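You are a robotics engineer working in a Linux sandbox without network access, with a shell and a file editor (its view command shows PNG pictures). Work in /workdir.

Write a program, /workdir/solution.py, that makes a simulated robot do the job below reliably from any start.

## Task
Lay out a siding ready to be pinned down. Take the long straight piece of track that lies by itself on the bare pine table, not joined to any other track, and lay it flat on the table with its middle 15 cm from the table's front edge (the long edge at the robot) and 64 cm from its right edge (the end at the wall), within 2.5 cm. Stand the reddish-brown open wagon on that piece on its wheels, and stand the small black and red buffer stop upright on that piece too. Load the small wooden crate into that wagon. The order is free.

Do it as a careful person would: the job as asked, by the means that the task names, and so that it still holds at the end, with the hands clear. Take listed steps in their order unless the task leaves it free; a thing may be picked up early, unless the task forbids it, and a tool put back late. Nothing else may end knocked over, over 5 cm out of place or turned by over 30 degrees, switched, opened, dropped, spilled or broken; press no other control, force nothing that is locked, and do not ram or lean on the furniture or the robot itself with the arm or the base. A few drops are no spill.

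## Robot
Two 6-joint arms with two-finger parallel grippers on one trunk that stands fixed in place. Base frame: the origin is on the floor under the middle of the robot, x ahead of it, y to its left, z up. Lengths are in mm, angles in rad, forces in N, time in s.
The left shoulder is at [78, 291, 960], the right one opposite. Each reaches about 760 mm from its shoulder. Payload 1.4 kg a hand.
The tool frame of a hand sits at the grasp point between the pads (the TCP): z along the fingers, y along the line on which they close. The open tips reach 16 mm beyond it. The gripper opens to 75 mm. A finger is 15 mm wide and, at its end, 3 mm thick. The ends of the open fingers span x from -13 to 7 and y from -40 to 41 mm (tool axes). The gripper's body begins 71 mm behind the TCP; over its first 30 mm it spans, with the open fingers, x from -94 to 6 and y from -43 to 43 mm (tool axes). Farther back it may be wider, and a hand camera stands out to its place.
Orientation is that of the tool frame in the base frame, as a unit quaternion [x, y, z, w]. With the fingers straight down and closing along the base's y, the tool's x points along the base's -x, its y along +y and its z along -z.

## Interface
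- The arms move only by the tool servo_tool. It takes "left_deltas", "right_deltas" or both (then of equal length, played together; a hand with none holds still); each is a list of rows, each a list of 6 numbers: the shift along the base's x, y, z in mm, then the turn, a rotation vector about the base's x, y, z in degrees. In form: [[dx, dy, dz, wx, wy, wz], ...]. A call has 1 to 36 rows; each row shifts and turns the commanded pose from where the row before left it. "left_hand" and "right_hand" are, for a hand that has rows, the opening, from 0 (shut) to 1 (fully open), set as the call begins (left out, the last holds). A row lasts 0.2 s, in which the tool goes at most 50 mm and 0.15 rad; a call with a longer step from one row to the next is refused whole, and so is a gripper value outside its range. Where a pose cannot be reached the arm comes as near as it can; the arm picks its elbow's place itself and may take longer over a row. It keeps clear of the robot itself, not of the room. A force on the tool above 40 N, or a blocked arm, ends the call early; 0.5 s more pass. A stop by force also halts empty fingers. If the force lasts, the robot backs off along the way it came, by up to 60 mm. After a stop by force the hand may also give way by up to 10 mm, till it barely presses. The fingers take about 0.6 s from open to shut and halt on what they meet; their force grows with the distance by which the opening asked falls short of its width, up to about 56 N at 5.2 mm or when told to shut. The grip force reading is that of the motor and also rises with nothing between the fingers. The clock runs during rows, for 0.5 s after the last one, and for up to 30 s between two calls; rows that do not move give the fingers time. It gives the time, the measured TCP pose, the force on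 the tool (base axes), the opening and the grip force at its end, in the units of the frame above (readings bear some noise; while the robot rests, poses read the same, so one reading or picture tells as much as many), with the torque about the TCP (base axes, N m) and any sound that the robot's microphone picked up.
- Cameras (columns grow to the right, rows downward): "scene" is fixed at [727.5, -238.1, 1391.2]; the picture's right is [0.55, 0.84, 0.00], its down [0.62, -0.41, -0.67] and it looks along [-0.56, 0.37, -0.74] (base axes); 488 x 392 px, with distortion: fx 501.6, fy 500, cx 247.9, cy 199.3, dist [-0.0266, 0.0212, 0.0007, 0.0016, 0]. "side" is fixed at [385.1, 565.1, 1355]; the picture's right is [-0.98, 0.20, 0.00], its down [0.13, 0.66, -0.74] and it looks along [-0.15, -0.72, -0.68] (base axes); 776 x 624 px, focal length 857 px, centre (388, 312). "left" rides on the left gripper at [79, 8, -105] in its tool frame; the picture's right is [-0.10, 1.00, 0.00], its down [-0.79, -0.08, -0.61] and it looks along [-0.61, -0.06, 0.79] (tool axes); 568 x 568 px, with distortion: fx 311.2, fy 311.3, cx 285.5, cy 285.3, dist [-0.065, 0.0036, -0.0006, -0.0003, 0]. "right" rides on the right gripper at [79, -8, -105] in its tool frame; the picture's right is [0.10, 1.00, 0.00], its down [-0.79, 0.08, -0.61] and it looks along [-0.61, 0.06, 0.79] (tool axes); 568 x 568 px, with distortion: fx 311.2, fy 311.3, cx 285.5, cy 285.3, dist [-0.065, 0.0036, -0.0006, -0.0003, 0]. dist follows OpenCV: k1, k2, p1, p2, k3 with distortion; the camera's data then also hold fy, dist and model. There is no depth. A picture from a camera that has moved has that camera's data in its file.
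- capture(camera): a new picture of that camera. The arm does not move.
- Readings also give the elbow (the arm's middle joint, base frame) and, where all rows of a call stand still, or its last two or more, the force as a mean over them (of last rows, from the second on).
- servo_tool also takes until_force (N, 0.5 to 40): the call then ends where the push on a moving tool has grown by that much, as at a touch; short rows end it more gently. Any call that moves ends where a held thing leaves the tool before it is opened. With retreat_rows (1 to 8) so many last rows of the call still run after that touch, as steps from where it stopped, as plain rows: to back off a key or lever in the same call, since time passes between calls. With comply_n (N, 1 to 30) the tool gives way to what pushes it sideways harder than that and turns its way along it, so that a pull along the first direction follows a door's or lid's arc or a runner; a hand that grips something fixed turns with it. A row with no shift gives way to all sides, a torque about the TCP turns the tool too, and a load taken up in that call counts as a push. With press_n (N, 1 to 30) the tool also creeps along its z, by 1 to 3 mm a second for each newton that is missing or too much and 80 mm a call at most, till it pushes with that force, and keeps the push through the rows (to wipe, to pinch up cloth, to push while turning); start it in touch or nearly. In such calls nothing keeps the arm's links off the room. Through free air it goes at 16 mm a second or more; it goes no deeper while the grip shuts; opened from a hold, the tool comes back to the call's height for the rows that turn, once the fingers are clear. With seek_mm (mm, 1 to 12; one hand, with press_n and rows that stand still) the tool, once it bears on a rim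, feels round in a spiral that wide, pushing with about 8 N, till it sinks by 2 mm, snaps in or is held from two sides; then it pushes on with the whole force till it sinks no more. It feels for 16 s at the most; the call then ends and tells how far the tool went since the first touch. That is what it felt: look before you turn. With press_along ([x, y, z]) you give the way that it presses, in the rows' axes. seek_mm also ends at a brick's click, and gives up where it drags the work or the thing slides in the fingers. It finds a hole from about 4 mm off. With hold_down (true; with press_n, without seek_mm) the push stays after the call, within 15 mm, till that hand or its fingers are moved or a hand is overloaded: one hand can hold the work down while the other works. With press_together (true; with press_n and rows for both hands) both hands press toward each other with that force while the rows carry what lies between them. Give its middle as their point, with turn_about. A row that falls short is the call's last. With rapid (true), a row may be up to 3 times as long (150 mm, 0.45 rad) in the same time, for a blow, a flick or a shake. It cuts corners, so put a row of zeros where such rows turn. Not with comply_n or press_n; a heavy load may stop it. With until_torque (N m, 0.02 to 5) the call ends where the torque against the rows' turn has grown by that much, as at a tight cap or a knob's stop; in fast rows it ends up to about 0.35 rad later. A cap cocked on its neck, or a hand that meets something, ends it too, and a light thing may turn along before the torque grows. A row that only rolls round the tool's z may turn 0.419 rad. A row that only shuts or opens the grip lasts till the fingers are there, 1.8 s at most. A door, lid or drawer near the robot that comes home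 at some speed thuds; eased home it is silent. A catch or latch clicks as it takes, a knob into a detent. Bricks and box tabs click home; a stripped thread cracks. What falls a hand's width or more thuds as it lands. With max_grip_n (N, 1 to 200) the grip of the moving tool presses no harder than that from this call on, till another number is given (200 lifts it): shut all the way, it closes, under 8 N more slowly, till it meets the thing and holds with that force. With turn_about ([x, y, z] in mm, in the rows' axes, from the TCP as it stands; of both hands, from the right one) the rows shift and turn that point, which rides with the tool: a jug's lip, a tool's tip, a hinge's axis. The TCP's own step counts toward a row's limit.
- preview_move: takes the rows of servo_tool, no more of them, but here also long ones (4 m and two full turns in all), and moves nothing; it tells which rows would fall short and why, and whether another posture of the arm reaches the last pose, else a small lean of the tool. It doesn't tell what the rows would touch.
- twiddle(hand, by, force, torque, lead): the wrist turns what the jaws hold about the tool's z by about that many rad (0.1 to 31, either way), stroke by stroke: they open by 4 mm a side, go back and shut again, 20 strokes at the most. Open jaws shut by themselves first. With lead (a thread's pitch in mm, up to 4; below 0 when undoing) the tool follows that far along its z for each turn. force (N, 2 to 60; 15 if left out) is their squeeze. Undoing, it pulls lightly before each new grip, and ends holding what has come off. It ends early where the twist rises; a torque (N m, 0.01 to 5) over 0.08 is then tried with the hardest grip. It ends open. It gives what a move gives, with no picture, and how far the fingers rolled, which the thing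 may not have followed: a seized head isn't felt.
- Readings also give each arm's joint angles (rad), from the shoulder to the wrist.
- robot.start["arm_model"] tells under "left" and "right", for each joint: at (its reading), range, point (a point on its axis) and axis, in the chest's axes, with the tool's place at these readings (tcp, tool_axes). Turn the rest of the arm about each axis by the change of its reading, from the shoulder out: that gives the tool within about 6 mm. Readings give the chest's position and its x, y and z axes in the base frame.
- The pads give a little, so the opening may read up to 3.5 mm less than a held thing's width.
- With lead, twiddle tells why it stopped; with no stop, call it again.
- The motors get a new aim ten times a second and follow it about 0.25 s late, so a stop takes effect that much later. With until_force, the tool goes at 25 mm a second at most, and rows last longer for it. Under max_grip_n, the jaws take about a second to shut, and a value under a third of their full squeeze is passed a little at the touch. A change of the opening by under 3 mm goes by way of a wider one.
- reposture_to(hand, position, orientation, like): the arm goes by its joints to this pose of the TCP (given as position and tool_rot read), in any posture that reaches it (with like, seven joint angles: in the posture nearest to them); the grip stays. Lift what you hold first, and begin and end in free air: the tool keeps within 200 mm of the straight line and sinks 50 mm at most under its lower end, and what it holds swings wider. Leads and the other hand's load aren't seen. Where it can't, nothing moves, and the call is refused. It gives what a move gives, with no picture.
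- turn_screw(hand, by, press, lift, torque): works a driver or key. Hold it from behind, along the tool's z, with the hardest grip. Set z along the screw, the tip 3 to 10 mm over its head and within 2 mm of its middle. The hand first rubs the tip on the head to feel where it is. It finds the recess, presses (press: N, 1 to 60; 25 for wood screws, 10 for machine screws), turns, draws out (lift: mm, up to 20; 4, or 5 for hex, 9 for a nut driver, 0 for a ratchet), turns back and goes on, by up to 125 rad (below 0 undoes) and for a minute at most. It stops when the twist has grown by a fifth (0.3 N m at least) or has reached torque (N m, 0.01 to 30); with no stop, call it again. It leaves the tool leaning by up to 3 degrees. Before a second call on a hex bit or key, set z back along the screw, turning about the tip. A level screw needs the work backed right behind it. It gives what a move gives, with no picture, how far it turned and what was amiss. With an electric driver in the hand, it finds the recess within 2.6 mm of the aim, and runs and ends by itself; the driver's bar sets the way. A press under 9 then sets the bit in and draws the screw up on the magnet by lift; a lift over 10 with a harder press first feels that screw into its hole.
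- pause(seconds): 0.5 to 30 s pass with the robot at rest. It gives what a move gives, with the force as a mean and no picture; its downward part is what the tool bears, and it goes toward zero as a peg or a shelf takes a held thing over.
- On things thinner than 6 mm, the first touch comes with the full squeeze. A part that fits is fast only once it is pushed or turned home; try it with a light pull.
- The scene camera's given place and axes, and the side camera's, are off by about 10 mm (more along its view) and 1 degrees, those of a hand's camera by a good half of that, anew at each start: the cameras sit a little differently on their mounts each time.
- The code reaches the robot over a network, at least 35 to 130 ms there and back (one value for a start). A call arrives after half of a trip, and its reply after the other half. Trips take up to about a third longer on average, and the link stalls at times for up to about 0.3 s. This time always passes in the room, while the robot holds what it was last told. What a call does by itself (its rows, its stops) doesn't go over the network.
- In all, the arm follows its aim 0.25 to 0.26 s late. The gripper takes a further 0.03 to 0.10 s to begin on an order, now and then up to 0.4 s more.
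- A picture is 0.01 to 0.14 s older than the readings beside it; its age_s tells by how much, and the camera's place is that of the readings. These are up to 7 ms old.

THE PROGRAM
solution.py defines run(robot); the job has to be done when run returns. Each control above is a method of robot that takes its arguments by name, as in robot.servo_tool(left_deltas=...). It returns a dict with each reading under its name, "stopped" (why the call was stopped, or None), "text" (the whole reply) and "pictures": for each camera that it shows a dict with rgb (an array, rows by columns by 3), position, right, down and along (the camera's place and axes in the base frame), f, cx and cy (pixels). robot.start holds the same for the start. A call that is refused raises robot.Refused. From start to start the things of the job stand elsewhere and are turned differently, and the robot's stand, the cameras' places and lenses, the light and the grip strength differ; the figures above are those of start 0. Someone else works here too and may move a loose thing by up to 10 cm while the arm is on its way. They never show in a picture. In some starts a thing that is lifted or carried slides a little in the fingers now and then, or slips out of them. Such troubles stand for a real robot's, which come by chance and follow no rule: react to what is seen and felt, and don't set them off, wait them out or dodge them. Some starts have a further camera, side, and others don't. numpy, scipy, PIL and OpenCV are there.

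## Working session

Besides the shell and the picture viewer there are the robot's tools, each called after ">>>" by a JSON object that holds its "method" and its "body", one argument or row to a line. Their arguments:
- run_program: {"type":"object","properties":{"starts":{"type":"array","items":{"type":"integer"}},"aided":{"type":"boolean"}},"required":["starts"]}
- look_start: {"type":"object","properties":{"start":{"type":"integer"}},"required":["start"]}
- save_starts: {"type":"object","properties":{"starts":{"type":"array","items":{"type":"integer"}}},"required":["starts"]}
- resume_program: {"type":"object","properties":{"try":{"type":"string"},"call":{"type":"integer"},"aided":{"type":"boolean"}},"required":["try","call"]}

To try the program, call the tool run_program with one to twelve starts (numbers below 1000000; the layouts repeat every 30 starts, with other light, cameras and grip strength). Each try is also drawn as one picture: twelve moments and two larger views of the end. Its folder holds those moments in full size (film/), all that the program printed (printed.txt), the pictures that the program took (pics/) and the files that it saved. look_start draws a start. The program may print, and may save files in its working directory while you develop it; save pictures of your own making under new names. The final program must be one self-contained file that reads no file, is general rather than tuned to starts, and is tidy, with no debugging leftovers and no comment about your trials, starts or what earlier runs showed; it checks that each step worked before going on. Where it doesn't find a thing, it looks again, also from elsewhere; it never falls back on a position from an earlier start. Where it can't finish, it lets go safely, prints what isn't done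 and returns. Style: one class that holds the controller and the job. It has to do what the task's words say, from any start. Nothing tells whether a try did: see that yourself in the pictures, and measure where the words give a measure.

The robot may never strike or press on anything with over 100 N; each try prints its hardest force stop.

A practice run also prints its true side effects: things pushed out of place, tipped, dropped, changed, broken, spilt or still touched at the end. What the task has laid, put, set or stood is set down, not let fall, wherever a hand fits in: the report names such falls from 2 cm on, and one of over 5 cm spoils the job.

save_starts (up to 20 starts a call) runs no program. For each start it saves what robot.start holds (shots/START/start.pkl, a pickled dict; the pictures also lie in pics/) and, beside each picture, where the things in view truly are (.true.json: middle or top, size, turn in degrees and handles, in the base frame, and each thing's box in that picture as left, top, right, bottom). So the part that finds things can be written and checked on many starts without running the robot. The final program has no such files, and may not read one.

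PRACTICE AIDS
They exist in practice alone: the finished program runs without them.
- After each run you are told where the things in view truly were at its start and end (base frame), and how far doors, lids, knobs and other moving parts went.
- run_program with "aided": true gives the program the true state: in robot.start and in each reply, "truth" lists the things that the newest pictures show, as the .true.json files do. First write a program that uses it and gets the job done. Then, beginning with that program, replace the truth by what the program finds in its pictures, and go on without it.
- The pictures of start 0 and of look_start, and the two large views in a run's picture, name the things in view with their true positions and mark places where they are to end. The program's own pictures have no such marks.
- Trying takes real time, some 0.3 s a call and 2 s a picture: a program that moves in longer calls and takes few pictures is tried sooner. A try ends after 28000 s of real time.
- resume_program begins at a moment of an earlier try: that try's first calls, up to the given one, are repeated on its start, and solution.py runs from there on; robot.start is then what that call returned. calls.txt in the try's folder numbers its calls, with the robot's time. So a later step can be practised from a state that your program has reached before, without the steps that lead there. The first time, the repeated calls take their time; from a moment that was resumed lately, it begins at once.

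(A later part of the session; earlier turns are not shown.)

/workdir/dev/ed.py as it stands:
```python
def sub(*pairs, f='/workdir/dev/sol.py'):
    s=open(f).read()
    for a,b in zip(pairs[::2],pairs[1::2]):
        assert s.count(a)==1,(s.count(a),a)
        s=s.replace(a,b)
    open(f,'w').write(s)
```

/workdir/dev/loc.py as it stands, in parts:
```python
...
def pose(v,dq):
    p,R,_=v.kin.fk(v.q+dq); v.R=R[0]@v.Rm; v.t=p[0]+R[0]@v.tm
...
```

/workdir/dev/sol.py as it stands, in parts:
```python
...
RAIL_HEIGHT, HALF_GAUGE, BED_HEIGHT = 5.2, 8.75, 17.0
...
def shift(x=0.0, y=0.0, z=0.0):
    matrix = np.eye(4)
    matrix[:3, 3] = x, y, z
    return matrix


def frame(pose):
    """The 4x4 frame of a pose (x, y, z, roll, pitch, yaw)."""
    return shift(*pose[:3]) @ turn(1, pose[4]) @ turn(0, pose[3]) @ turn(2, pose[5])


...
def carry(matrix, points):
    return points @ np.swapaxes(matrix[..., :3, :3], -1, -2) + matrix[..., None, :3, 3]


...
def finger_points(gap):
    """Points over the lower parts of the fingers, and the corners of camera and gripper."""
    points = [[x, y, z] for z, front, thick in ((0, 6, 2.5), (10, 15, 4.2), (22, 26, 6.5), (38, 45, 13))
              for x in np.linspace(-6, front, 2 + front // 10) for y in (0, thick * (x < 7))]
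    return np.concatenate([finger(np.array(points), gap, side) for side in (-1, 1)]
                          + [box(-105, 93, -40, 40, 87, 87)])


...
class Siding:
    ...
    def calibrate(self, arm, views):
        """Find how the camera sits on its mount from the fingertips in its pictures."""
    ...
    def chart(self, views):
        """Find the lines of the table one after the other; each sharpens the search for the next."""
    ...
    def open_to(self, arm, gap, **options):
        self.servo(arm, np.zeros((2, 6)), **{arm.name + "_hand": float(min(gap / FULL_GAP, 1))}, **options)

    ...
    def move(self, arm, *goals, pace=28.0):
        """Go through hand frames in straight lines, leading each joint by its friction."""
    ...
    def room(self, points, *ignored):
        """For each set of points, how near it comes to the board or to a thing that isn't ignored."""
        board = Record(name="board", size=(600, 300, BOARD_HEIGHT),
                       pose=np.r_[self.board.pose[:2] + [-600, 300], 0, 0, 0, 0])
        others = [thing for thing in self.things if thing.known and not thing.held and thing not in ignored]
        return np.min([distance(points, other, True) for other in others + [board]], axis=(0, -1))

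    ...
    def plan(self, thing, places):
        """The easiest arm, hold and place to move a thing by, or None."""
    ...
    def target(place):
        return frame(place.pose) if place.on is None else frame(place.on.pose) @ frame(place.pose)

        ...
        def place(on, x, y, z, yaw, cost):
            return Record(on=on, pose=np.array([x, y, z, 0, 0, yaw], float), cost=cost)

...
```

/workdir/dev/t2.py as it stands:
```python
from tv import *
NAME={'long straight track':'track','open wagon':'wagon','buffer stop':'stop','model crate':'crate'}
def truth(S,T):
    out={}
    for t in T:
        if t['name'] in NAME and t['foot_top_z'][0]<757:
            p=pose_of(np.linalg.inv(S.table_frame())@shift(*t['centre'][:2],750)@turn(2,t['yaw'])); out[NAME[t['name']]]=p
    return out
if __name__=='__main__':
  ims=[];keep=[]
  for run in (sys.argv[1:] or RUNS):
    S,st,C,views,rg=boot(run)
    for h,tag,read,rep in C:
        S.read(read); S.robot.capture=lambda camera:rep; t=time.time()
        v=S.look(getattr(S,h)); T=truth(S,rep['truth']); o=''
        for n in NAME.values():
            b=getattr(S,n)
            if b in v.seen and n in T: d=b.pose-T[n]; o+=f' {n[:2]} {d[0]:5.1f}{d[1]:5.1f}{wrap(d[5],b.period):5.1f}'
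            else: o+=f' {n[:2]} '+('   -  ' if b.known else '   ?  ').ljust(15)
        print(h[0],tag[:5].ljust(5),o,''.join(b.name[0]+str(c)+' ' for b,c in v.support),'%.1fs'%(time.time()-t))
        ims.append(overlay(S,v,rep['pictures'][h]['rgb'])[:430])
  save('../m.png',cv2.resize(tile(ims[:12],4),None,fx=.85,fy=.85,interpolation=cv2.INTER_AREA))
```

```bash
cd /workdir/dev; sed -n 880,1331p sol.py
```

```text
                self.let_go(arm).known = False
                raise Trouble("the load has slipped out of the fingers")
            if reply["stopped"]:
                arm.side[:] = 0
                raise Trouble(f"the {arm.name} arm was stopped: {reply['stopped']}")

    def open_to(self, arm, gap, **options):
        self.servo(arm, np.zeros((2, 6)), **{arm.name + "_hand": float(min(gap / FULL_GAP, 1))}, **options)

    def route(self, arm, joints, goal, pace):
        """Joint readings, a row's time apart, that lead the hand straight to a goal."""
        start, wanted = forward(arm, joints)[0], self.as_read(arm, goal)
        far = np.linalg.norm(difference(wanted, start)[3:]) > 30
        truly = inverse(arm, self.table_frame() @ goal[None], joints * [1, 1, 1, 1, 1, not far], 30)[0]
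        end = inverse(arm, displaced(forward(arm, truly)[0], -arm.offset - arm.slack), truly, 10)[0][0]
        reached = forward(arm, end)[0][:3, 3]
        if np.linalg.norm(reached - wanted[:3, 3]) > 15:
            raise Trouble(f"a place is out of the {arm.name} arm's reach")
        way = reached - start[:3, 3]
        count = int(np.ceil(max(np.linalg.norm(way) / pace, np.abs(end - joints).max() / 4, 1)))
        share = np.linspace(0, 1, count + 1)[1:, None]
        share -= 0.1 * np.sin(2 * np.pi * share)
        between = joints + share * (end - joints)
        hands = forward(arm, between)[0]
        hands[:, :3, 3] = start[:3, 3] + share * way
        return inverse(arm, hands, between, 6)[0]

    def move(self, arm, *goals, pace=28.0):
        """Go through hand frames in straight lines, leading each joint by its friction."""
        path = [arm.joints]
        for goal in goals:
            path.extend(self.route(arm, path[-1], goal, pace))
        commands = [arm.joints + arm.side * JOINT_PLAY]
        for before, after in zip(path, path[1:]):
            arm.side = np.clip(arm.side + (after - before) / 0.08, -1, 1)
            commands.append(after + arm.side * JOINT_PLAY)
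        tools = forward(arm, np.array(commands))[0] @ np.linalg.inv(HAND_IN_TOOL)
        rows = []
        for row in difference(tools[1:], tools[:-1]):
            parts = 1 + int(max(np.linalg.norm(row[:3]) / 49, np.linalg.norm(row[3:]) / 8.4))
            rows += [row / parts] * parts
        self.servo(arm, np.array(rows + [np.zeros(6)]))
        error = difference(forward(arm, path[-1])[0], arm.reading)
        if np.linalg.norm(error * [1, 1, 0.6, 2, 2, 2]) > 20:
            arm.failed.append(goals[-1])
            raise Trouble(f"the {arm.name} arm did not get where it was sent")

    def miss(self, arm, goal):
        """By how many mm the hand misses a goal; what counts most lies along the closing line."""
        error = pose_of(np.linalg.inv(goal) @ self.hand(arm))
        return np.linalg.norm(error * [0.4, 1, 0.5, 0.4, 0.2, 0.5])

    def settle(self, arm, goal, tolerance, pace=8.0):
        for _ in range(4):
            self.move(arm, goal, pace=pace)
            if self.miss(arm, goal) < tolerance:
                break

    def raised(self, arm, height):
        """The hand as it is, but at least that high."""
        hand = self.hand(arm)
        return shift(z=max(0, height - hand[2, 3])) @ hand

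    def park(self, arm):
        if not arm.parked:
            rest = np.linalg.inv(self.table_frame()) @ hand_frame(*PARKING[arm.name])
            self.move(arm, self.raised(arm, HOVER + 20), rest)
            arm.parked = True

    def travel(self, arm, goal):
        """Take an empty hand to a place above the things, with the other arm out of the way."""
        self.park(self.right if arm is self.left else self.left)
        arm.parked = False
        if np.linalg.norm((goal - self.hand(arm))[:2, 3]) > 100:
            self.move(arm, self.raised(arm, HOVER + 10), shift(z=25 * (goal[2, 3] < 100)) @ goal, goal)
        else:
            self.move(arm, self.raised(arm, HOVER), goal)

    # ------------------------------------------------------------ planning

    def effort(self, arm, hands, rise=45.0):
        """How awkward it is for an arm to reach these frames and to rise from them; inf if it can't."""
        cost, joints = 0, arm.home * [1, 1, 1, 1, 1, 0]
        high = shift(z=rise) @ hands
        for goals, rounds in ((self.table_frame() @ hands, 22), (self.table_frame() @ high, 6),
                              (self.as_read(arm, high), 6), (self.as_read(arm, hands), 6)):
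            joints, miss = inverse(arm, goals, joints, rounds)
            spare = np.minimum(joints - arm.limits[:, 0], arm.limits[:, 1] - joints).min(1)
            clear = (carry(goals, HAND_HULL)[..., ::2] - SHOULDER_PLATE).max(-1).min(-1)
            awkward = (ramp(joints[:, 2], 55, LEAST_ELBOW) ** 2 * 2 + ramp(spare, 18, 0) ** 2 * 4
                       + ramp(clear, 20, 0) * 2)
            cost = np.maximum(cost, np.where((miss < 0.5) & (spare > 0) & (clear > 0), awkward, np.inf))
        for failed in arm.failed:
            error = difference(hands, failed) * [1, 1, 0.2, 2, 2, 1]
            cost += 20 * ramp(np.linalg.norm(error, axis=1), 50, 20)
        return cost

    def room(self, points, *ignored):
        """For each set of points, how near it comes to the board or to a thing that isn't ignored."""
        board = Record(name="board", size=(600, 300, BOARD_HEIGHT),
                       pose=np.r_[self.board.pose[:2] + [-600, 300], 0, 0, 0, 0])
        others = [thing for thing in self.things if thing.known and not thing.held and thing not in ignored]
        return np.min([distance(points, other, True) for other in others + [board]], axis=(0, -1))

    def opening(self, hands, thing, bearer):
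        """For each hand the best gap to open to around a thing, and the cost of the tightness."""
        ignored = [thing, bearer, bearer and self.track]
        margins = np.array([3.0] if bearer is self.wagon else [10, 7, 5, 3.5, 2.5])
        gaps = thing.grips[0][3] + 2 * margins
        play = np.array([np.minimum(margin, self.room(carry(hands, finger_points(gap)), *ignored) + 1)
                         for margin, gap in zip(margins, gaps)])
        best = play.max(0)
        return gaps[play.argmax(0)], np.where(best < 2, np.inf, 12 * ramp(best, 7, 2) ** 2)

    def plan(self, thing, places):
        """The easiest arm, hold and place to move a thing by, or None."""
        if not places:
            return None
        targets = np.array([self.target(place) for place in places])
        bearer = places[0].on
        free = self.room(carry(targets, footprint(thing)), thing, bearer, bearer and self.track)
        place_cost = [place.cost for place in places] + np.where(free < 5, np.inf, 6 * ramp(free, 30, 5) ** 2)
        best = None
        for arm in self.arms:
            if thing.held:
                holds, gaps = np.linalg.inv(frame(thing.pose))[None], [FULL_GAP]
                hold_cost = np.array([0 if arm.load is thing else np.inf])
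            else:
                leans = PLAIN_LEANS + SIDE_LEANS * (thing in (self.wagon, self.stop))
                options = [(hand_frame(x, 0, z + 6 * abs(np.sin(np.radians(lean))), heading, lean, roll),
                            cost + abs(lean) / (3 if thing is self.track else 8) + 0.55 * abs(roll))
                           for x, z, heading, _, cost in thing.grips for lean, roll in leans]
                holds = np.array([hold for hold, _ in options])
                picks = frame(thing.pose) @ holds
                gaps, tight = self.opening(picks, thing, self.track if thing.pose[2] > 1 else None)
                detour = np.abs(difference(picks, self.hand(arm))[:, 5]) / 90
                hold_cost = [cost for _, cost in options] + tight + self.effort(arm, picks)
                hold_cost += 1.5 if arm.parked else np.minimum(detour, 1.5)
            pairs = [(i, j) for i in np.argsort(hold_cost)[:14] for j in np.argsort(place_cost)[:90]
                     if np.isfinite(hold_cost[i] + place_cost[j])]
            if not pairs:
                continue
            i, j = np.array(pairs).T
            drops = targets[j] @ holds[i]
            cost = hold_cost[i] + place_cost[j] + self.effort(arm, drops)
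            swing = wrap(np.array([place.pose[5] for place in places]) - self.where(thing)[5]
                         + (bearer.pose[5] if bearer else 0))
            cost += self.opening(drops, thing, bearer)[1] + np.abs(swing[j]) / 120
            if bearer:
                cost[np.abs(drops[:, :3, 1] @ frame(bearer.pose)[:3, 0]) > 0.5] = np.inf
            k = cost.argmin()
            if np.isfinite(cost[k]) and (best is None or cost[k] < best.cost):
                best = Record(cost=cost[k], arm=arm, hold=holds[i[k]], gap=gaps[i[k]], place=places[j[k]])
        return best

    @staticmethod
    def target(place):
        return frame(place.pose) if place.on is None else frame(place.on.pose) @ frame(place.pose)

    def places_for(self, thing):
        """Where a thing is to end: poses on what bears it, each with a cost."""
        def place(on, x, y, z, yaw, cost):
            return Record(on=on, pose=np.array([x, y, z, 0, 0, yaw], float), cost=cost)

        if thing is self.track:
            return [place(None, *self.goal, 0, 180 * np.round(self.where(thing)[5] / 180), 0)]
        if thing is self.crate:
            return [place(self.wagon, 0, 0, BED_HEIGHT, yaw, 0) for yaw in range(0, 360, 90)]
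        if thing is self.stop:
            return [place(self.track, x, 0, RAIL_HEIGHT, yaw, (140 - abs(x)) / 25 + 3 * ((x > 0) == (yaw > 0)))
                    for x in (-140, -115, -90, -60, 60, 90, 115, 140) for yaw in (0, 180)]
        xs = np.arange(-75, 76, 25)
        return [place(self.track, x, 0, RAIL_HEIGHT, yaw, abs(x) / 60) for x in xs for yaw in (0, 180)]

    def from_path(self, points):
        """How far each set of points is from the ground that the track has yet to cross."""
        start = self.track.pose * ON_TABLE
        way = np.r_[self.goal - start[:2], 0, 0, 0, wrap(-start[5], 180)] * (not self.track_laid())
        steps = [Record(name="track", size=(*self.track.size[:2], 100), pose=start + share * way)
                 for share in np.linspace(0, 1, 9)]
        return np.min([distance(points, step) for step in steps], axis=(0, -1))

    def places_aside(self, thing):
        """Places on the bare table where a thing can wait, clear of the track's way."""
        if thing is self.track:
            return [Record(on=None, pose=thing.taken_from, cost=0)]
        rows = (50, 85, (GOAL_FROM_FRONT + 15 + self.board.pose[1]) / 2)
        poses = np.array([[x, y, 0, 0, 0, yaw] for x in self.goal[0] + np.arange(-270, 121, 30)
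                          for y in rows for yaw in range(0, 360, 45)])
        clear = self.from_path(carry(np.array([frame(pose) for pose in poses]), footprint(thing)))
        now = self.where(thing)
        way, turned = np.linalg.norm(poses[:, :2] - now[:2], axis=1), wrap(poses[:, 5] - now[5])
        costs = (way / 70 + 4 * (poses[:, 5] % min(thing.period, 180) != 0)
                 + ramp(clear, 30, 14) * 3 + ramp(carry(self.table_frame(), poses[:, :3])[:, 0], 320, 270) * 6)
        if self.track_laid():
            costs += np.abs(poses[:, 0] - self.goal[0] + 50) / 30
        futile = (way < 25) & (np.abs(wrap(turned, min(thing.period, 180))) < 20) & (not thing.held)
        return [Record(on=None, pose=poses[i], cost=costs[i]) for i in np.flatnonzero((clear > 14) & ~futile)]

    def where(self, thing):
        """The pose of a thing on the table, also while it is held."""
        holder = [arm for arm in self.arms if arm.load is thing]
        return pose_of(self.hand(holder[0]) @ frame(thing.pose)) if holder else thing.pose

    def choose(self, thing, aside):
        """A plan to the thing's own place, or else, or if so told, to one where it can wait."""
        bearer = {self.wagon: self.track, self.stop: self.track, self.crate: self.wagon}.get(thing)
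        plan = None
        if not aside and (bearer is None or bearer.known):
            plan = self.plan(thing, self.places_for(thing))
        if plan is None and (thing.held or thing is not self.track):
            plan = self.plan(thing, self.places_aside(thing))
        return plan

    # ------------------------------------------------------------ picking and placing

    def approach(self, thing, aside):
        """Bring an open hand over a thing and plan anew by what it sees there, till the plan stands."""
        plan = None
        for _ in range(5):
            last, plan = plan, self.choose(thing, aside)
            if plan is None:
                raise Trouble(f"there is no way to take the {thing.name}")
            hover = frame(thing.pose) @ plan.hold
            hover[2, 3] = HOVER
            if last and self.miss(plan.arm, hover) < 20:
                return plan
            if last and last.arm is not plan.arm:
                last.arm.failed.append(frame(thing.pose) @ last.hold)
            self.travel(plan.arm, hover)
            if thing not in self.look(plan.arm).seen:
                thing.known = False
                plan.arm.failed.append(frame(thing.pose) @ plan.hold)
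                raise Trouble(f"the {thing.name} is not where it was")
        raise Trouble(f"the hand does not come to rest over the {thing.name}")

    def grasp(self, thing, plan):
        arm = plan.arm
        self.open_to(arm, plan.gap)
        above = thing.size[2] + 7 - plan.hold[2, 3]
        for height, tolerance in ((above, 2.0), (3 * (thing is self.track), 2.0)):
            for _ in range(4):
                goal = shift(z=height) @ frame(thing.pose) @ plan.hold
                self.settle(arm, goal, 1.2)
                seen = thing in self.look(arm).seen
                miss = self.miss(arm, shift(z=height) @ frame(thing.pose) @ plan.hold)
                if miss > 20 or not thing.known or (height == above and not seen):
                    arm.failed.append(goal)
                    raise Trouble(f"the {thing.name} has moved")
                if miss < tolerance:
                    break
        if thing is self.track:
            self.move(arm, shift(z=-3) @ frame(thing.pose) @ plan.hold, pace=3)
        self.open_to(arm, 0, max_grip_n=thing.force)
        self.servo(arm, np.zeros((2, 6)))
        if abs(arm.gap - thing.grips[0][3] + 1) > 3.5:
            self.open_to(arm, max(plan.gap, arm.gap + 6))
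            raise Trouble(f"the fingers did not close on the {thing.name}")
        inside = pose_of(np.linalg.inv(self.hand(arm)) @ frame(thing.pose))
        inside[[1, 3, 5]] = pose_of(np.linalg.inv(plan.hold))[[1, 3, 5]]
        thing.taken_from, thing.pose, thing.grasped = thing.pose, inside.copy(), inside
        thing.held, thing.placed, arm.load = True, False, thing
        if thing is self.wagon and self.loaded(self.crate):
            self.crate.known = False

    def let_go(self, arm):
        thing = arm.load
        thing.pose[:] = self.where(thing) * [1, 1, 1, 0, 0, 1]
        thing.held, arm.load = False, None
        return thing

    def holding_at(self, arm, target, height):
        """The hand frame that holds the load that high over a target."""
        return shift(z=height) @ target @ np.linalg.inv(frame(arm.load.pose))

    def bring(self, arm, target):
        """Carry the load over a target, as low as what lies on the way allows."""
        thing = arm.load
        points = np.r_[carry(frame(thing.pose), footprint(thing)), finger_points(arm.gap)]
        now = frame(self.where(thing) * ON_TABLE)
        for height in (18, 30, 42, 48):
            start, end = self.holding_at(arm, now, height), self.holding_at(arm, target, height - target[2, 3])
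            readings = forward(arm, self.route(arm, self.route(arm, arm.joints, start, 100)[-1], end, 8))[0]
            hands = np.linalg.inv(self.table_frame()) @ displaced(readings, arm.offset + arm.slack)
            if height > target[2, 3] + 10 and self.room(carry(hands, points)).min() > 8.5:
                break
        self.settle(arm, start, 3)
        self.look(arm)
        self.move(arm, self.holding_at(arm, target, height - target[2, 3]), pace=16)
        self.look(arm)

    def set_down(self, arm, place, aside):
        thing = arm.load
        for _ in range(4):
            target = self.target(place)
            self.bring(arm, target)
            bearer_there = place.on is None or place.on.known
            free = self.room(carry(self.target(place), footprint(thing)), place.on)
            if bearer_there and free > 3 and np.abs(self.target(place) - target)[:2, 3].max() < 15:
                break
            plan = self.choose(thing, aside)
            if plan is None:
                raise Trouble(f"the place for the {thing.name} is no longer free")
            place = plan.place
        tolerance = 3.0 if place.on is None else 1.1 if thing is self.wagon else 1.6
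        above, lowest = 6.0, -2.5
        if place.on is self.wagon:
            rim = self.wagon.size[2] - BED_HEIGHT
            tips = carry(np.linalg.inv(frame(thing.pose)), finger_points(arm.gap))[:, 2].min()
            above, lowest = rim + 7, rim + 5.5 - tips
        for _ in range(6):
            self.settle(arm, self.holding_at(arm, self.target(place), above), 0.6 * tolerance, 5)
            self.look(arm)
            miss = self.miss(arm, self.holding_at(arm, self.target(place), above))
            if miss > 12 or (place.on and not place.on.known):
                raise Trouble(f"the place for the {thing.name} has moved")
            if miss < tolerance:
                break
        self.move(arm, self.holding_at(arm, self.target(place), lowest), pace=2.5)
        self.release(arm, place.on)
        thing.pose[2] = self.target(place)[2, 3]

    def release(self, arm, bearer=None):
        """Open the fingers and rise. Fingers caught between the wagon's walls first go a little up."""
        gap = self.opening(self.hand(arm)[None], arm.load, bearer)[0][0]
        self.open_to(arm, gap)
        for _ in range(3):
            if bearer is self.wagon and arm.gap < gap - 2:
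                self.open_to(arm, 0)
                self.move(arm, shift(z=4) @ self.hand(arm), pace=2.5)
                self.open_to(arm, gap)
        self.let_go(arm)
        self.move(arm, self.raised(arm, HOVER + 5), pace=8)

    def transfer(self, thing, aside=False):
        """Move a thing to its place or aside, and see how it stands there."""
        plan = self.choose(thing, aside) if thing.held else self.approach(thing, aside)
        if plan is None:
            raise Trouble(f"there is no place for the {thing.name}")
        if aside or thing.held or not self.stands(thing, strict=True):
            if not thing.held:
                self.grasp(thing, plan)
            self.set_down(plan.arm, plan.place, aside)
            self.open_to(plan.arm, FULL_GAP)
            if thing is self.track:
                self.look_over([thing])
            elif thing not in self.look(plan.arm).seen:
                thing.known = False
        thing.placed = thing.known and self.stands(thing, strict=True)

    def recover(self):
        """After trouble, take the hands up and open those that hold nothing."""
        for arm in self.arms:
            if not arm.parked:
                self.move(arm, shift(z=10) @ self.raised(arm, 20 if arm.load else HOVER), pace=8)
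                if not arm.load:
                    self.open_to(arm, FULL_GAP)

    def leave(self, arm):
        """Lower whatever is still held till it is borne, let go of it and clear the hand away."""
        if arm.load:
            depth = max(self.where(arm.load)[2], 0) + 2
            down = np.tile([0, 0, -2.0, 0, 0, 0], (int(min(depth / 2 + 1, 36)), 1))
            self.read(self.robot.servo_tool(**{arm.name + "_deltas": down.tolist()}, until_force=8))
            self.release(arm)
        self.park(arm)

    def attempt(self, action, *arguments):
        """Do something; tells whether it went without trouble."""
        try:
            action(*arguments)
        except (Trouble, self.robot.Refused) as trouble:
            print("Trouble:", trouble)
            return False
        return True

    # ------------------------------------------------------------ the job

    def stands(self, thing, strict=False):
        """Whether a thing is where the job wants it. Strict is for a look from close by."""
        if thing is self.track:
            return (np.linalg.norm(thing.pose[:2] - self.goal) < (9 if strict else 18)
                    and abs(wrap(thing.pose[5], 180)) < 8)
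        if thing is self.crate:
            return self.loaded(thing)
        x, y, _, _, _, yaw = relative(thing, self.track)
        if thing is self.stop:
            return abs(x) < 155 and abs(y) < (4 if strict else 6)
        return abs(x) < 135 and abs(y) + 19 * abs(np.sin(np.radians(yaw))) < (2 if strict else 4.5)

    def track_laid(self):
        return self.track.placed and self.stands(self.track)

    def undone(self):
        return [thing for thing in self.things if not self.loaded(thing)
                and not (thing.known and thing.placed and self.stands(thing))]

    def in_the_way(self):
        return [thing for thing in self.things[1:] if not self.loaded(thing)
                and self.from_path(carry(frame(thing.pose), footprint(thing))) < 10]

    def hinders(self, other, thing):
        """Whether a thing could be taken if another one were not there."""
        other.known = False
        plan = self.choose(thing, False)
        other.known = True
        return plan is not None and not self.loaded(other)

    def step(self):
        """Do the next move of the job, or see that the job is done."""
        if self.goal is None:
            self.survey()
        for thing in self.things:
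            if thing.held:
                self.transfer(thing, thing is not self.track and not self.track_laid())
        missing = [thing for thing in self.things if not thing.known]
        if missing:
            self.look_over(missing)
        if not self.undone() or (not self.track_laid() and (self.track.placed or not self.in_the_way())):
            self.look_over(self.things)
        if not self.undone():
            self.done = True
            return
        thing = self.undone()[0]
        movable = self.in_the_way() if thing is self.track else []
        if not movable and self.choose(thing, False) is None:
            movable = [other for other in self.things[1:] if other is not thing and self.hinders(other, thing)]
        if movable:
            plans = [self.choose(other, True) for other in movable]
            self.transfer(movable[int(np.argmin([plan.cost if plan else np.inf for plan in plans]))], True)
        else:
            self.transfer(thing)

    def run(self):
        troubles = 0
        for _ in range(24):
            if not self.attempt(self.step):
                troubles += 1
                self.attempt(self.recover)
            if self.done or troubles > 8:
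                break
        for arm in self.arms:
            self.attempt(self.leave, arm)
        if self.done:
            print("The siding is laid out.")
        else:
            print("Not done:", ", ".join(f"the {thing.name} is not in its place" for thing in self.undone())
                  or "the last check")


def run(robot):
    Siding(robot).run()
```

```bash
cd /workdir/dev; cat ed.py; cat dbg.py; cat mk.sh; cat t6.py; cp sol.py sol_v20.py
```

```text
def sub(*pairs, f='/workdir/dev/sol.py'):
    s=open(f).read()
    for a,b in zip(pairs[::2],pairs[1::2]):
        assert s.count(a)==1,(s.count(a),a)
        s=s.replace(a,b)
    open(f,'w').write(s)

# ================= debugging wrapper =================
import pickle, time, traceback
_NAME={'long straight track':'track','open wagon':'wagon','buffer stop':'stop','model crate':'crate'}
def _overlay(S,view,rgb):
    im=rgb.copy(); im[view.hidden>0]=im[view.hidden>0]//8*7
    S.aim_view(view)
    def seg(T,a,b,col):
        P=carry(T,a+np.linspace(0,1,60)[:,None]*(b-a)); P=P[P[:,2]>25]
        if len(P)>1: cv2.polylines(im,[np.int32(np.clip(project(view,P),-2e3,2e3)*16)],False,col,1,cv2.LINE_AA,4)
    for body in S.marks+list(S.things):
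        if not body.known: continue
        T=S.to_camera(view,body); col=(0,255,255) if body in S.marks else (0,255,0) if body in view.seen else (255,0,255) if body.held else (255,255,255)
        for a,b,k in body.lines: seg(T,a,b,col)
        if body is not S.track:
            for c,k in body.parts:
                if carry(T,c)[:,2].min()>10:
                    for i,j in outline(view,T,c): seg(T,c[i],c[j],col)
    return im
def _plain(x,memo=None):
    memo={} if memo is None else memo
    if isinstance(x,Record):
        if id(x) not in memo:
            import types; memo[id(x)]=o=types.SimpleNamespace(); o.__dict__.update({k:_plain(v,memo) for k,v in x.__dict__.items()})
        return memo[id(x)]
    if isinstance(x,(list,tuple)): return type(x)(_plain(v,memo) for v in x)
    if isinstance(x,dict): return {k:_plain(v,memo) for k,v in x.items()}
    return x
class _Rec:
    def __init__(s,r): s.r=r; s.start=r.start; s.Refused=r.Refused; s.calls=[]; s.truth={}; s.clock=0; s.note(r.start)
    def note(s,rep):
        s.clock=rep.get('clock',s.clock) or s.clock; s.fresh={}
        for t in rep.get('truth') or []:
            if t['name'] in _NAME and not (t['name'][0]=='l' and t['centre'][1]>330): s.truth[_NAME[t['name']]]=s.fresh[_NAME[t['name']]]=t
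    def __getattr__(s,n):
        def f(**kw):
            rep=getattr(s.r,n)(**kw); s.note(rep); s.last=rep
            for p in (rep.get('pictures') or {}).values(): s.rgb=p['rgb']
            s.calls.append((n,kw,{'notes':[l for l in rep.get('text','').split('\n') if not l.startswith(('left_','right_','chest','clock','truth')) and 'joints allow' not in l]}|{k:({c:{a:b for a,b in p.items() if a!='rgb'} for c,p in v.items()} if k=='pictures' and v else v) for k,v in rep.items() if k!='text'}))
            return rep
        return f
class _Dbg(Siding):
    L=[]; ST={}
    def say(s,*a): s.L.append('%3d %5.0fs '%(len(s.robot.calls),s.robot.clock)+' '.join(map(str,a)))
    def f(s,a): return ' '.join('%.1f'%x for x in a)
    def take(s,arm,picture=None):
        v=super().take(arm,picture); v.rgb=picture['rgb'] if picture else s.robot.rgb; v.no=len(s.robot.calls); return v
    def dump(s,v): cv2.imwrite('ov_%03d.jpg'%v.no,_overlay(s,v,v.rgb)[...,::-1])
    def chart(s,views):
        r=super().chart(views)
        for v in views: s.dump(v)
        s.say('chart',r,'table',s.f(s.table),'seam/board/end/right',s.f([s.seam.pose[1],s.board.pose[1],s.board.pose[0],s.right_edge.pose[0]]),[t.name[:2] for t in s.things if t.known],'off',s.f(s.left.offset),'|',s.f(s.right.offset)); return r
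    def look(s,arm):
        s.ST[len(s.robot.calls)+1]=pickle.dumps(_plain(({k:x for k,x in s.__dict__.items() if k!='robot'},arm.name)))
        v=super().look(arm); s.dump(v); h=s.hand(arm); o=''
        for t in v.seen: o+=' %s(%s)'%(t.name[:2],s.f(t.pose[[0,1,5]]))
        if arm.load: o+=' HELD(%s)'%s.f(arm.load.pose-arm.load.grasped)+' at(%s)'%s.f(s.where(arm.load))
        s.say('  look',arm.name[0],'tip',s.f(h[:3,3]),o,''.join(b.name[0]+str(c) for b,c in v.support),'T',s.tr(arm.load.name if arm.load else None)); return v
    def tr(s,only=None):
        T=s.robot.truth; o=''
        if 'track' not in T: return ''
        k=T['track']
        if not only or only=='track': o='trk(%.0f %.0f) '%((k['centre'][0]-k['centre'][1])*.7071,(k['centre'][0]+k['centre'][1])*.7071) if 'track' in s.robot.fresh else ''
        F=np.linalg.inv(shift(*k['centre'][:2],750)@turn(2,wrap(k['yaw']+45,180)-45))
        for n,t in s.robot.fresh.items():
            if only and (n[:2]==only[:2] or n=='stop' and only[0]=='b'):
                c=carry(F,np.array([t['centre']]))[0]; o+='%s rel %s yaw %.0f tilt %s'%(n,s.f(c),wrap(t['yaw']-k['yaw'],180),t['tilt'])
        return o
    def settle(s,arm,goal,tolerance,pace=8.0):
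        n=len(s.robot.calls); super().settle(arm,goal,tolerance,pace); s.say('    settle x%d'%(len(s.robot.calls)-n),s.f(difference(goal,s.hand(arm))))
    def grasp(s,thing,plan):
        p=pose_of(plan.hold); s.say('grasp',thing.name,plan.arm.name,'cost %.1f'%plan.cost,'hold',s.f(p),'gap',plan.gap,'to',plan.place.on and plan.place.on.name,s.f(plan.place.pose))
        super().grasp(thing,plan); s.say('  held gap',plan.arm.gap,s.f(thing.pose))
    def release(s,arm,bearer=None):
        s.say('  release at',s.f(s.where(arm.load)),'F',s.robot.last.get(arm.name+'_wrist_force')); super().release(arm,bearer)
    def transfer(s,thing,aside=False):
        s.say('TRANSFER',thing.name,'aside' if aside else '')
        try: super().transfer(thing,aside)
        except Trouble as e: s.say('TROUBLE',e); raise
        s.say('DONE',thing.name,'placed',thing.placed,'rel',s.f(relative(thing,s.track)),'goal',s.f(s.goal),'T',s.tr(thing.name))
    def look_over(s,w): s.say('look_over',[t.name for t in w]); super().look_over(w)
def run(robot):
    R=_Rec(robot); S=_Dbg(R); t=time.process_time()
    try: S.run()
    except Exception: print(traceback.format_exc()[-900:])
    finally:
        open('log.txt','w').write('\n'.join(S.L)+'\n'); pickle.dump((robot.start,R.calls),open('calls.pkl','wb')); pickle.dump(S.ST,open('states.pkl','wb'))
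        print('calls',len(R.calls),'pics',sum(c[0]=='capture' for c in R.calls),'clock',R.clock,'cpu %.0f'%(time.process_time()-t))
#!/bin/sh
cd /workdir/dev
if [ "$1" = clean ]; then cp sol.py ../solution.py; else cat sol.py dbg.py > ../solution.py; fi
python3 -m py_compile ../solution.py
# offline planner test on the true layouts
from t2 import *
import json
for s in (map(int,sys.argv[1:]) if sys.argv[1:] else range(30)):
    st=pickle.load(open(f'../shots/{s}/start.pkl','rb')); S=Siding(Record(start=st))
    import glob
    TT=[t for f in glob.glob(f'../shots/{s}/pics/*.true.json') for t in json.load(open(f))['things']]
    tr=[t for t in TT if t['name'][:4]=='long' and t['centre'][2]<755][0]['centre']
    S.table[:]=-45,(tr[0]+tr[1])*.70711-70; T=truth(S,TT)
    if len(T)<4: print(s,'missing'); continue
    for n in T: getattr(S,n).pose[:]=T[n]; getattr(S,n).known=True
    S.goal=np.array([T['track'][0]+30,150]); S.board.pose[:3]=S.goal[0]+156,273,10
    S.look_over=lambda w:None; out=[]; t=time.time()
    def transfer(thing,aside=False):
        p=S.choose(thing,aside)
        if p is None: out.append('FAIL '+thing.name); raise Trouble
        lean=np.degrees(np.arccos(p.hold[2,2])); thing.pose[:]=pose_of(S.target(p.place)); thing.placed=S.stands(thing)
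        out.append(f"{thing.name[:2]}{'' if thing.placed else '>'}:{p.arm.name[0]} c{p.cost:.0f} l{lean:.0f}{'R' if abs(p.hold[2,1])>.01 else ''} g{p.gap-thing.grips[0][3]:.0f}")
        S.left.parked=p.arm is not S.left; S.right.parked=not S.left.parked
    S.transfer=transfer
    try:
        for k in range(12):
            S.step()
            if S.done: break
    except Trouble: pass
    print(s,' | '.join(out),'%.0fs'%(time.time()-t))
```

```bash
cd /workdir/dev; cat > p.py <<'EOF'
from ed import sub
sub('''        """Find how the camera sits on its mount from the fingertips in its pictures."""''',
'''        """Find how the camera sits on its mount from the fingertips. Tells whether they were found."""''',
'''        shifts, scores = np.mgrid[-26:27, -17:18, -17:18].reshape(3, 53, -1).transpose(1, 2, 0)[..., ::-1], []
''','''        shifts, scores = np.mgrid[-26:27, -17:18, -17:18].reshape(3, 53, -1)[::-1].transpose(1, 2, 0), []
''',
'''        return [sum(count for body, count in support if body is tip) for tip in tips]
''','''        return min(sum(count for body, count in support if body is tip) for tip in tips) > 40
''',
'''            for arm in self.arms:
                arm.offset[:] = 0
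                self.calibrate(arm, [view for view in views if view.arm is arm])
            if self.chart(views):
''','''            self.left.offset[:] = self.right.offset[:] = 0
            sharp = [self.calibrate(arm, [view for view in views if view.arm is arm]) for arm in self.arms]
            if (all(sharp) or rise > 0) and self.chart(views):
''',
'''        for height, tolerance in ((above, 2.0), (3 * (thing is self.track), 2.0)):
''','''        for height, tolerance in ((above, 2.0), (6, 3.0) if thing is self.track else (0, 2.0)):
''',
'''            self.move(arm, shift(z=-3) @ frame(thing.pose) @ plan.hold, pace=3)
''','''            self.move(arm, shift(z=-3 - 2 * min(thing.misses, 3)) @ frame(thing.pose) @ plan.hold, pace=3)
''',
'''            self.open_to(arm, max(plan.gap, arm.gap + 6))
''','''            self.open_to(arm, max(plan.gap, arm.gap + 6))
            arm.failed.append(goal)
            thing.misses += 1
''',
'''                  placed=False, **more)''','''                  placed=False, misses=0, **more)''',
'''        best = play.max(0)
''','''        shut = self.room(carry(hands, finger_points(thing.grips[0][3])), *ignored)
        best = np.minimum(play.max(0), shut + 1)
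''',
'''            return [place(self.track, x, 0, RAIL_HEIGHT, yaw, (140 - abs(x)) / 25 + 3 * ((x > 0) == (yaw > 0)))
                    for x in (-140, -115, -90, -60, 60, 90, 115, 140) for yaw in (0, 180)]
''','''            return [place(self.track, x, 0, RAIL_HEIGHT, yaw, 5.2 - abs(x) / 25 + 3 * ((x > 0) == (yaw > 0)))
                    for x in (-130, -110, -85, -60, 60, 85, 110, 130) for yaw in (0, 180)]
''',
'''1.1 if thing is self.wagon else 1.6''','''1.6 if thing is self.crate else 1.1''',
'''        if thing is self.stop:
            return abs(x) < 155 and abs(y) < (4 if strict else 6)
''','''        if thing is self.stop:
            askew = abs(y) + 6 * abs(np.sin(np.radians(yaw)))
            return abs(x) < 155 and askew < (7 if not strict else 1.25 if thing.settings < 3 else 4.5)
''',
'''misses=0, **more)''','''misses=0, settings=0, **more)''',
'''        thing.pose[2] = self.target(place)[2, 3]
''','''        thing.pose[2] = self.target(place)[2, 3]
        thing.settings += place.on is not None
''',
)
EOF
python3 p.py; python3 - <<'EOF'
import numpy as np
a=np.mgrid[-26:27, -17:18, -17:18].reshape(3, 53, -1).transpose(1, 2, 0)[..., ::-1]
b=np.mgrid[-26:27, -17:18, -17:18].reshape(3, 53, -1)[::-1].transpose(1, 2, 0)
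print((a==b).all())
EOF
cat e9.py | head -40; ./mk.sh; time python3 t6.py
```

```text
True
from rl import *
import os
seen=set()
for run in sorted(os.listdir('../runs'))[::-1]:
    if run<'014' or not os.path.exists(f'../runs/{run}/states.pkl') or run[4:] in seen: continue
    if sys.argv[1:] and run not in sys.argv[1:]: continue
    seen.add(run[4:])
    st,calls,fs,ST=load(run)
    if not ST: continue
    d,_=pickle.loads(ST[min(ST)]); S=Siding(Record(start=st)); views=[]; o=run
    for no in sorted(fs)[:4]:
        side=calls[no-1][1]['camera']; S.read(calls[no-2][2])
        views.append(S.take(getattr(S,side),dict(calls[no-1][2]['pictures'][side],rgb=cv2.imread(fs[no])[...,::-1].copy())))
    for arm,a in zip(S.arms,d['arms']):
        t=time.time(); r=S.calibrate(arm,[v for v in views if v.arm is arm])
        o+=' | %s %s d%.1f %.1fs'%(r,(np.linalg.inv(a.mount)[:3,:3]@arm.mount_error[:3]).round(1),np.abs(arm.mount_error-a.mount_error).max(),time.time()-t)
    print(o)
0 wa>:l c1 l0 g20 | cr>:l c4 l16 g20 | tr:l c3 l0 g20 | wa:l c0 l0 g20 | bu:l c4 l16 g20 | cr:l c10 l8 g20 5s
1 bu>:l c1 l0 g20 | wa>:l c7 l32 g20 | tr:r c4 l0 g20 | wa:l c4 l24 g20 | bu:l c0 l0 g20 | cr:r c16 l32 g20 4s
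2 cr>:r c6 l32 g20 | tr:r c4 l0 g20 | wa:r c6 l39 g20 | bu:l c3 l0 g20 | cr:l c11 l24 g20 1s
3 wa>:l c2 l8 g20 | bu>:l c2 l0 g20 | cr>:r c5 l24 g20 | tr:r c0 l0 g20 | wa:l c3 l8 g20 | bu:l c1 l0 g20 | cr:l c12 l32 g20 6s
4 cr>:l c2 l0 g20 | wa>:l c2 l0 g20 | bu>:l c5 l10 g20 | tr:r c2 l0 g20 | wa:l c2 l0 g20 | bu:l c3 l0 g20 | cr:l c9 l0 g20 6s
5 wa>:l c2 l0 g20 | cr>:l c5 l24 g20 | tr:r c2 l0 g20 | wa:l c2 l0 g20 | bu:l c3 l10 g20 | cr:l c11 l24 g20 5s
6 wa>:l c1 l0 g20 | bu>:l c2 l0 g20 | cr>:l c3 l0 g20 | tr:l c1 l0 g20 | wa:l c1 l0 g20 | bu:l c3 l16 g20 | cr:l c9 l8 g20 9s
7 bu>:l c1 l0 g20 | wa>:l c5 l32 g20 | cr>:r c6 l16 g20 | tr:r c0 l0 g20 | wa:l c5 l24 g20 | bu:l c3 l0 g20 | cr:l c10 l16 g20 7s
8 bu>:l c2 l0 g20 | cr>:l c5 l16 g20 | wa>:l c11 l9R g20 | tr:r c2 l0 g20 | wa:l c3 l0 g20 | bu:l c6 l39 g20 | cr:l c9 l8 g20 7s
9 wa>:l c5 l24 g20 | tr:r c2 l0 g20 | wa:l c4 l16 g20 | bu:l c2 l0 g20 | cr:l c12 l32 g20 2s
10 bu>:l c3 l0 g20 | wa>:l c3 l8 g20 | tr:r c2 l0 g20 | wa:l c2 l8 g20 | bu:l c0 l0 g20 | cr:r c12 l10 g20 4s
11 wa>:l c2 l0 g20 | cr>:l c5 l16 g20 | tr:r c2 l0 g20 | wa:l c2 l0 g20 | bu:l c4 l0 g20 | cr:l c11 l16 g20 5s
12 bu>:l c2 l0 g20 | wa>:l c5 l16 g20 | tr:l c1 l0 g20 | wa:l c1 l0 g20 | bu:l c3 l16 g20 | cr:l c10 l16 g20 4s
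13 bu>:l c3 l0 g20 | wa>:l c3 l0 g20 | tr:r c2 l0 g20 | wa:l c2 l0 g20 | bu:l c0 l0 g20 | cr:l c11 l16 g20 4s
14 wa>:l c3 l8 g20 | tr:r c2 l0 g20 | wa:l c2 l0 g20 | bu:l c2 l0 g20 | cr:l c10 l16 g20 2s
15 wa>:l c2 l0 g20 | tr:r c2 l0 g20 | wa:l c3 l0 g20 | bu>:l c7 l0 g20 | bu:l c6 l39 g20 | cr:l c13 l39 g14 3s
16 wa>:l c3 l8 g20 | tr:r c2 l0 g20 | wa:l c2 l0 g20 | bu:l c6 l10 g20 | cr:r c14 l32 g20 2s
17 wa>:l c2 l0 g20 | bu>:l c2 l0 g20 | tr:r c2 l0 g20 | wa:l c2 l0 g20 | bu:l c1 l0 g20 | cr:l c11 l24 g20 4s
18 wa>:l c3 l8 g20 | bu>:l c4 l10 g20 | cr>:l c5 l24 g20 | tr:r c2 l0 g20 | wa:l c2 l8 g20 | bu:l c4 l0 g20 | cr:l c11 l24 g20 6s
19 wa>:l c2 l0 g20 | tr:r c2 l0 g20 | wa:l c3 l0 g20 | bu:r c5 l16 g20 | cr:r c12 l24 g20 2s
20 wa>:l c2 l0 g20 | cr>:l c4 l24 g20 | tr:r c2 l0 g20 | wa:l c2 l0 g20 | bu:l c4 l10 g20 | cr:l c11 l16 g20 4s
21 wa>:l c1 l0 g20 | tr:r c3 l0 g20 | wa:l c2 l0 g20 | bu:l c2 l8 g20 | cr:l c16 l39 g20 2s
22 wa>:l c2 l0 g20 | bu>:l c3 l0 g20 | tr:l c0 l0 g20 | wa:l c0 l0 g20 | bu:l c0 l0 g20 | cr:l c10 l16 g20 4s
23 wa>:l c1 l0 g20 | cr>:r c6 l24 g20 | tr:r c0 l0 g20 | wa:l c3 l0 g20 | bu:l c8 l39 g10 | cr:r c13 l24 g20 3s
24 bu>:l c1 l0 g20 | cr>:l c3 l8 g20 | wa>:r c10 l9R g20 | tr:r c1 l0 g20 | wa:l c6 l32 g20 | bu:l c3 l0 g20 | cr:l c10 l16 g20 8s
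25 cr>:l c2 l0 g20 | wa>:l c5 l24 g20 | tr:r c2 l0 g20 | wa:l c4 l16 g20 | bu:l c1 l0 g20 | cr:l c9 l8 g20 5s
26 cr>:l c2 l0 g20 | wa>:l c5 l24 g20 | tr:r c8 l0 g20 | wa:l c6 l24 g20 | bu:r c5 l0 g10 | cr:r c11 l16 g20 5s
27 wa>:l c1 l0 g20 | bu>:l c3 l0 g20 | cr>:l c4 l16 g20 | tr:l c0 l0 g20 | wa:l c0 l0 g20 | bu:l c0 l0 g20 | cr:l c10 l16 g20 10s
28 wa>:l c2 l0 g20 | cr>:l c3 l16 g20 | tr:r c2 l0 g20 | wa:l c3 l0 g20 | bu:l c6 l32 g20 | cr:l c10 l16 g20 5s
29 wa>:l c2 l0 g20 | cr>:l c4 l16 g20 | tr:r c3 l0 g20 | wa:l c2 l0 g20 | bu:l c3 l8 g20 | cr:l c10 l16 g20 5s
real	2m19.630s
user	2m15.365s
sys	0m3.761s
```

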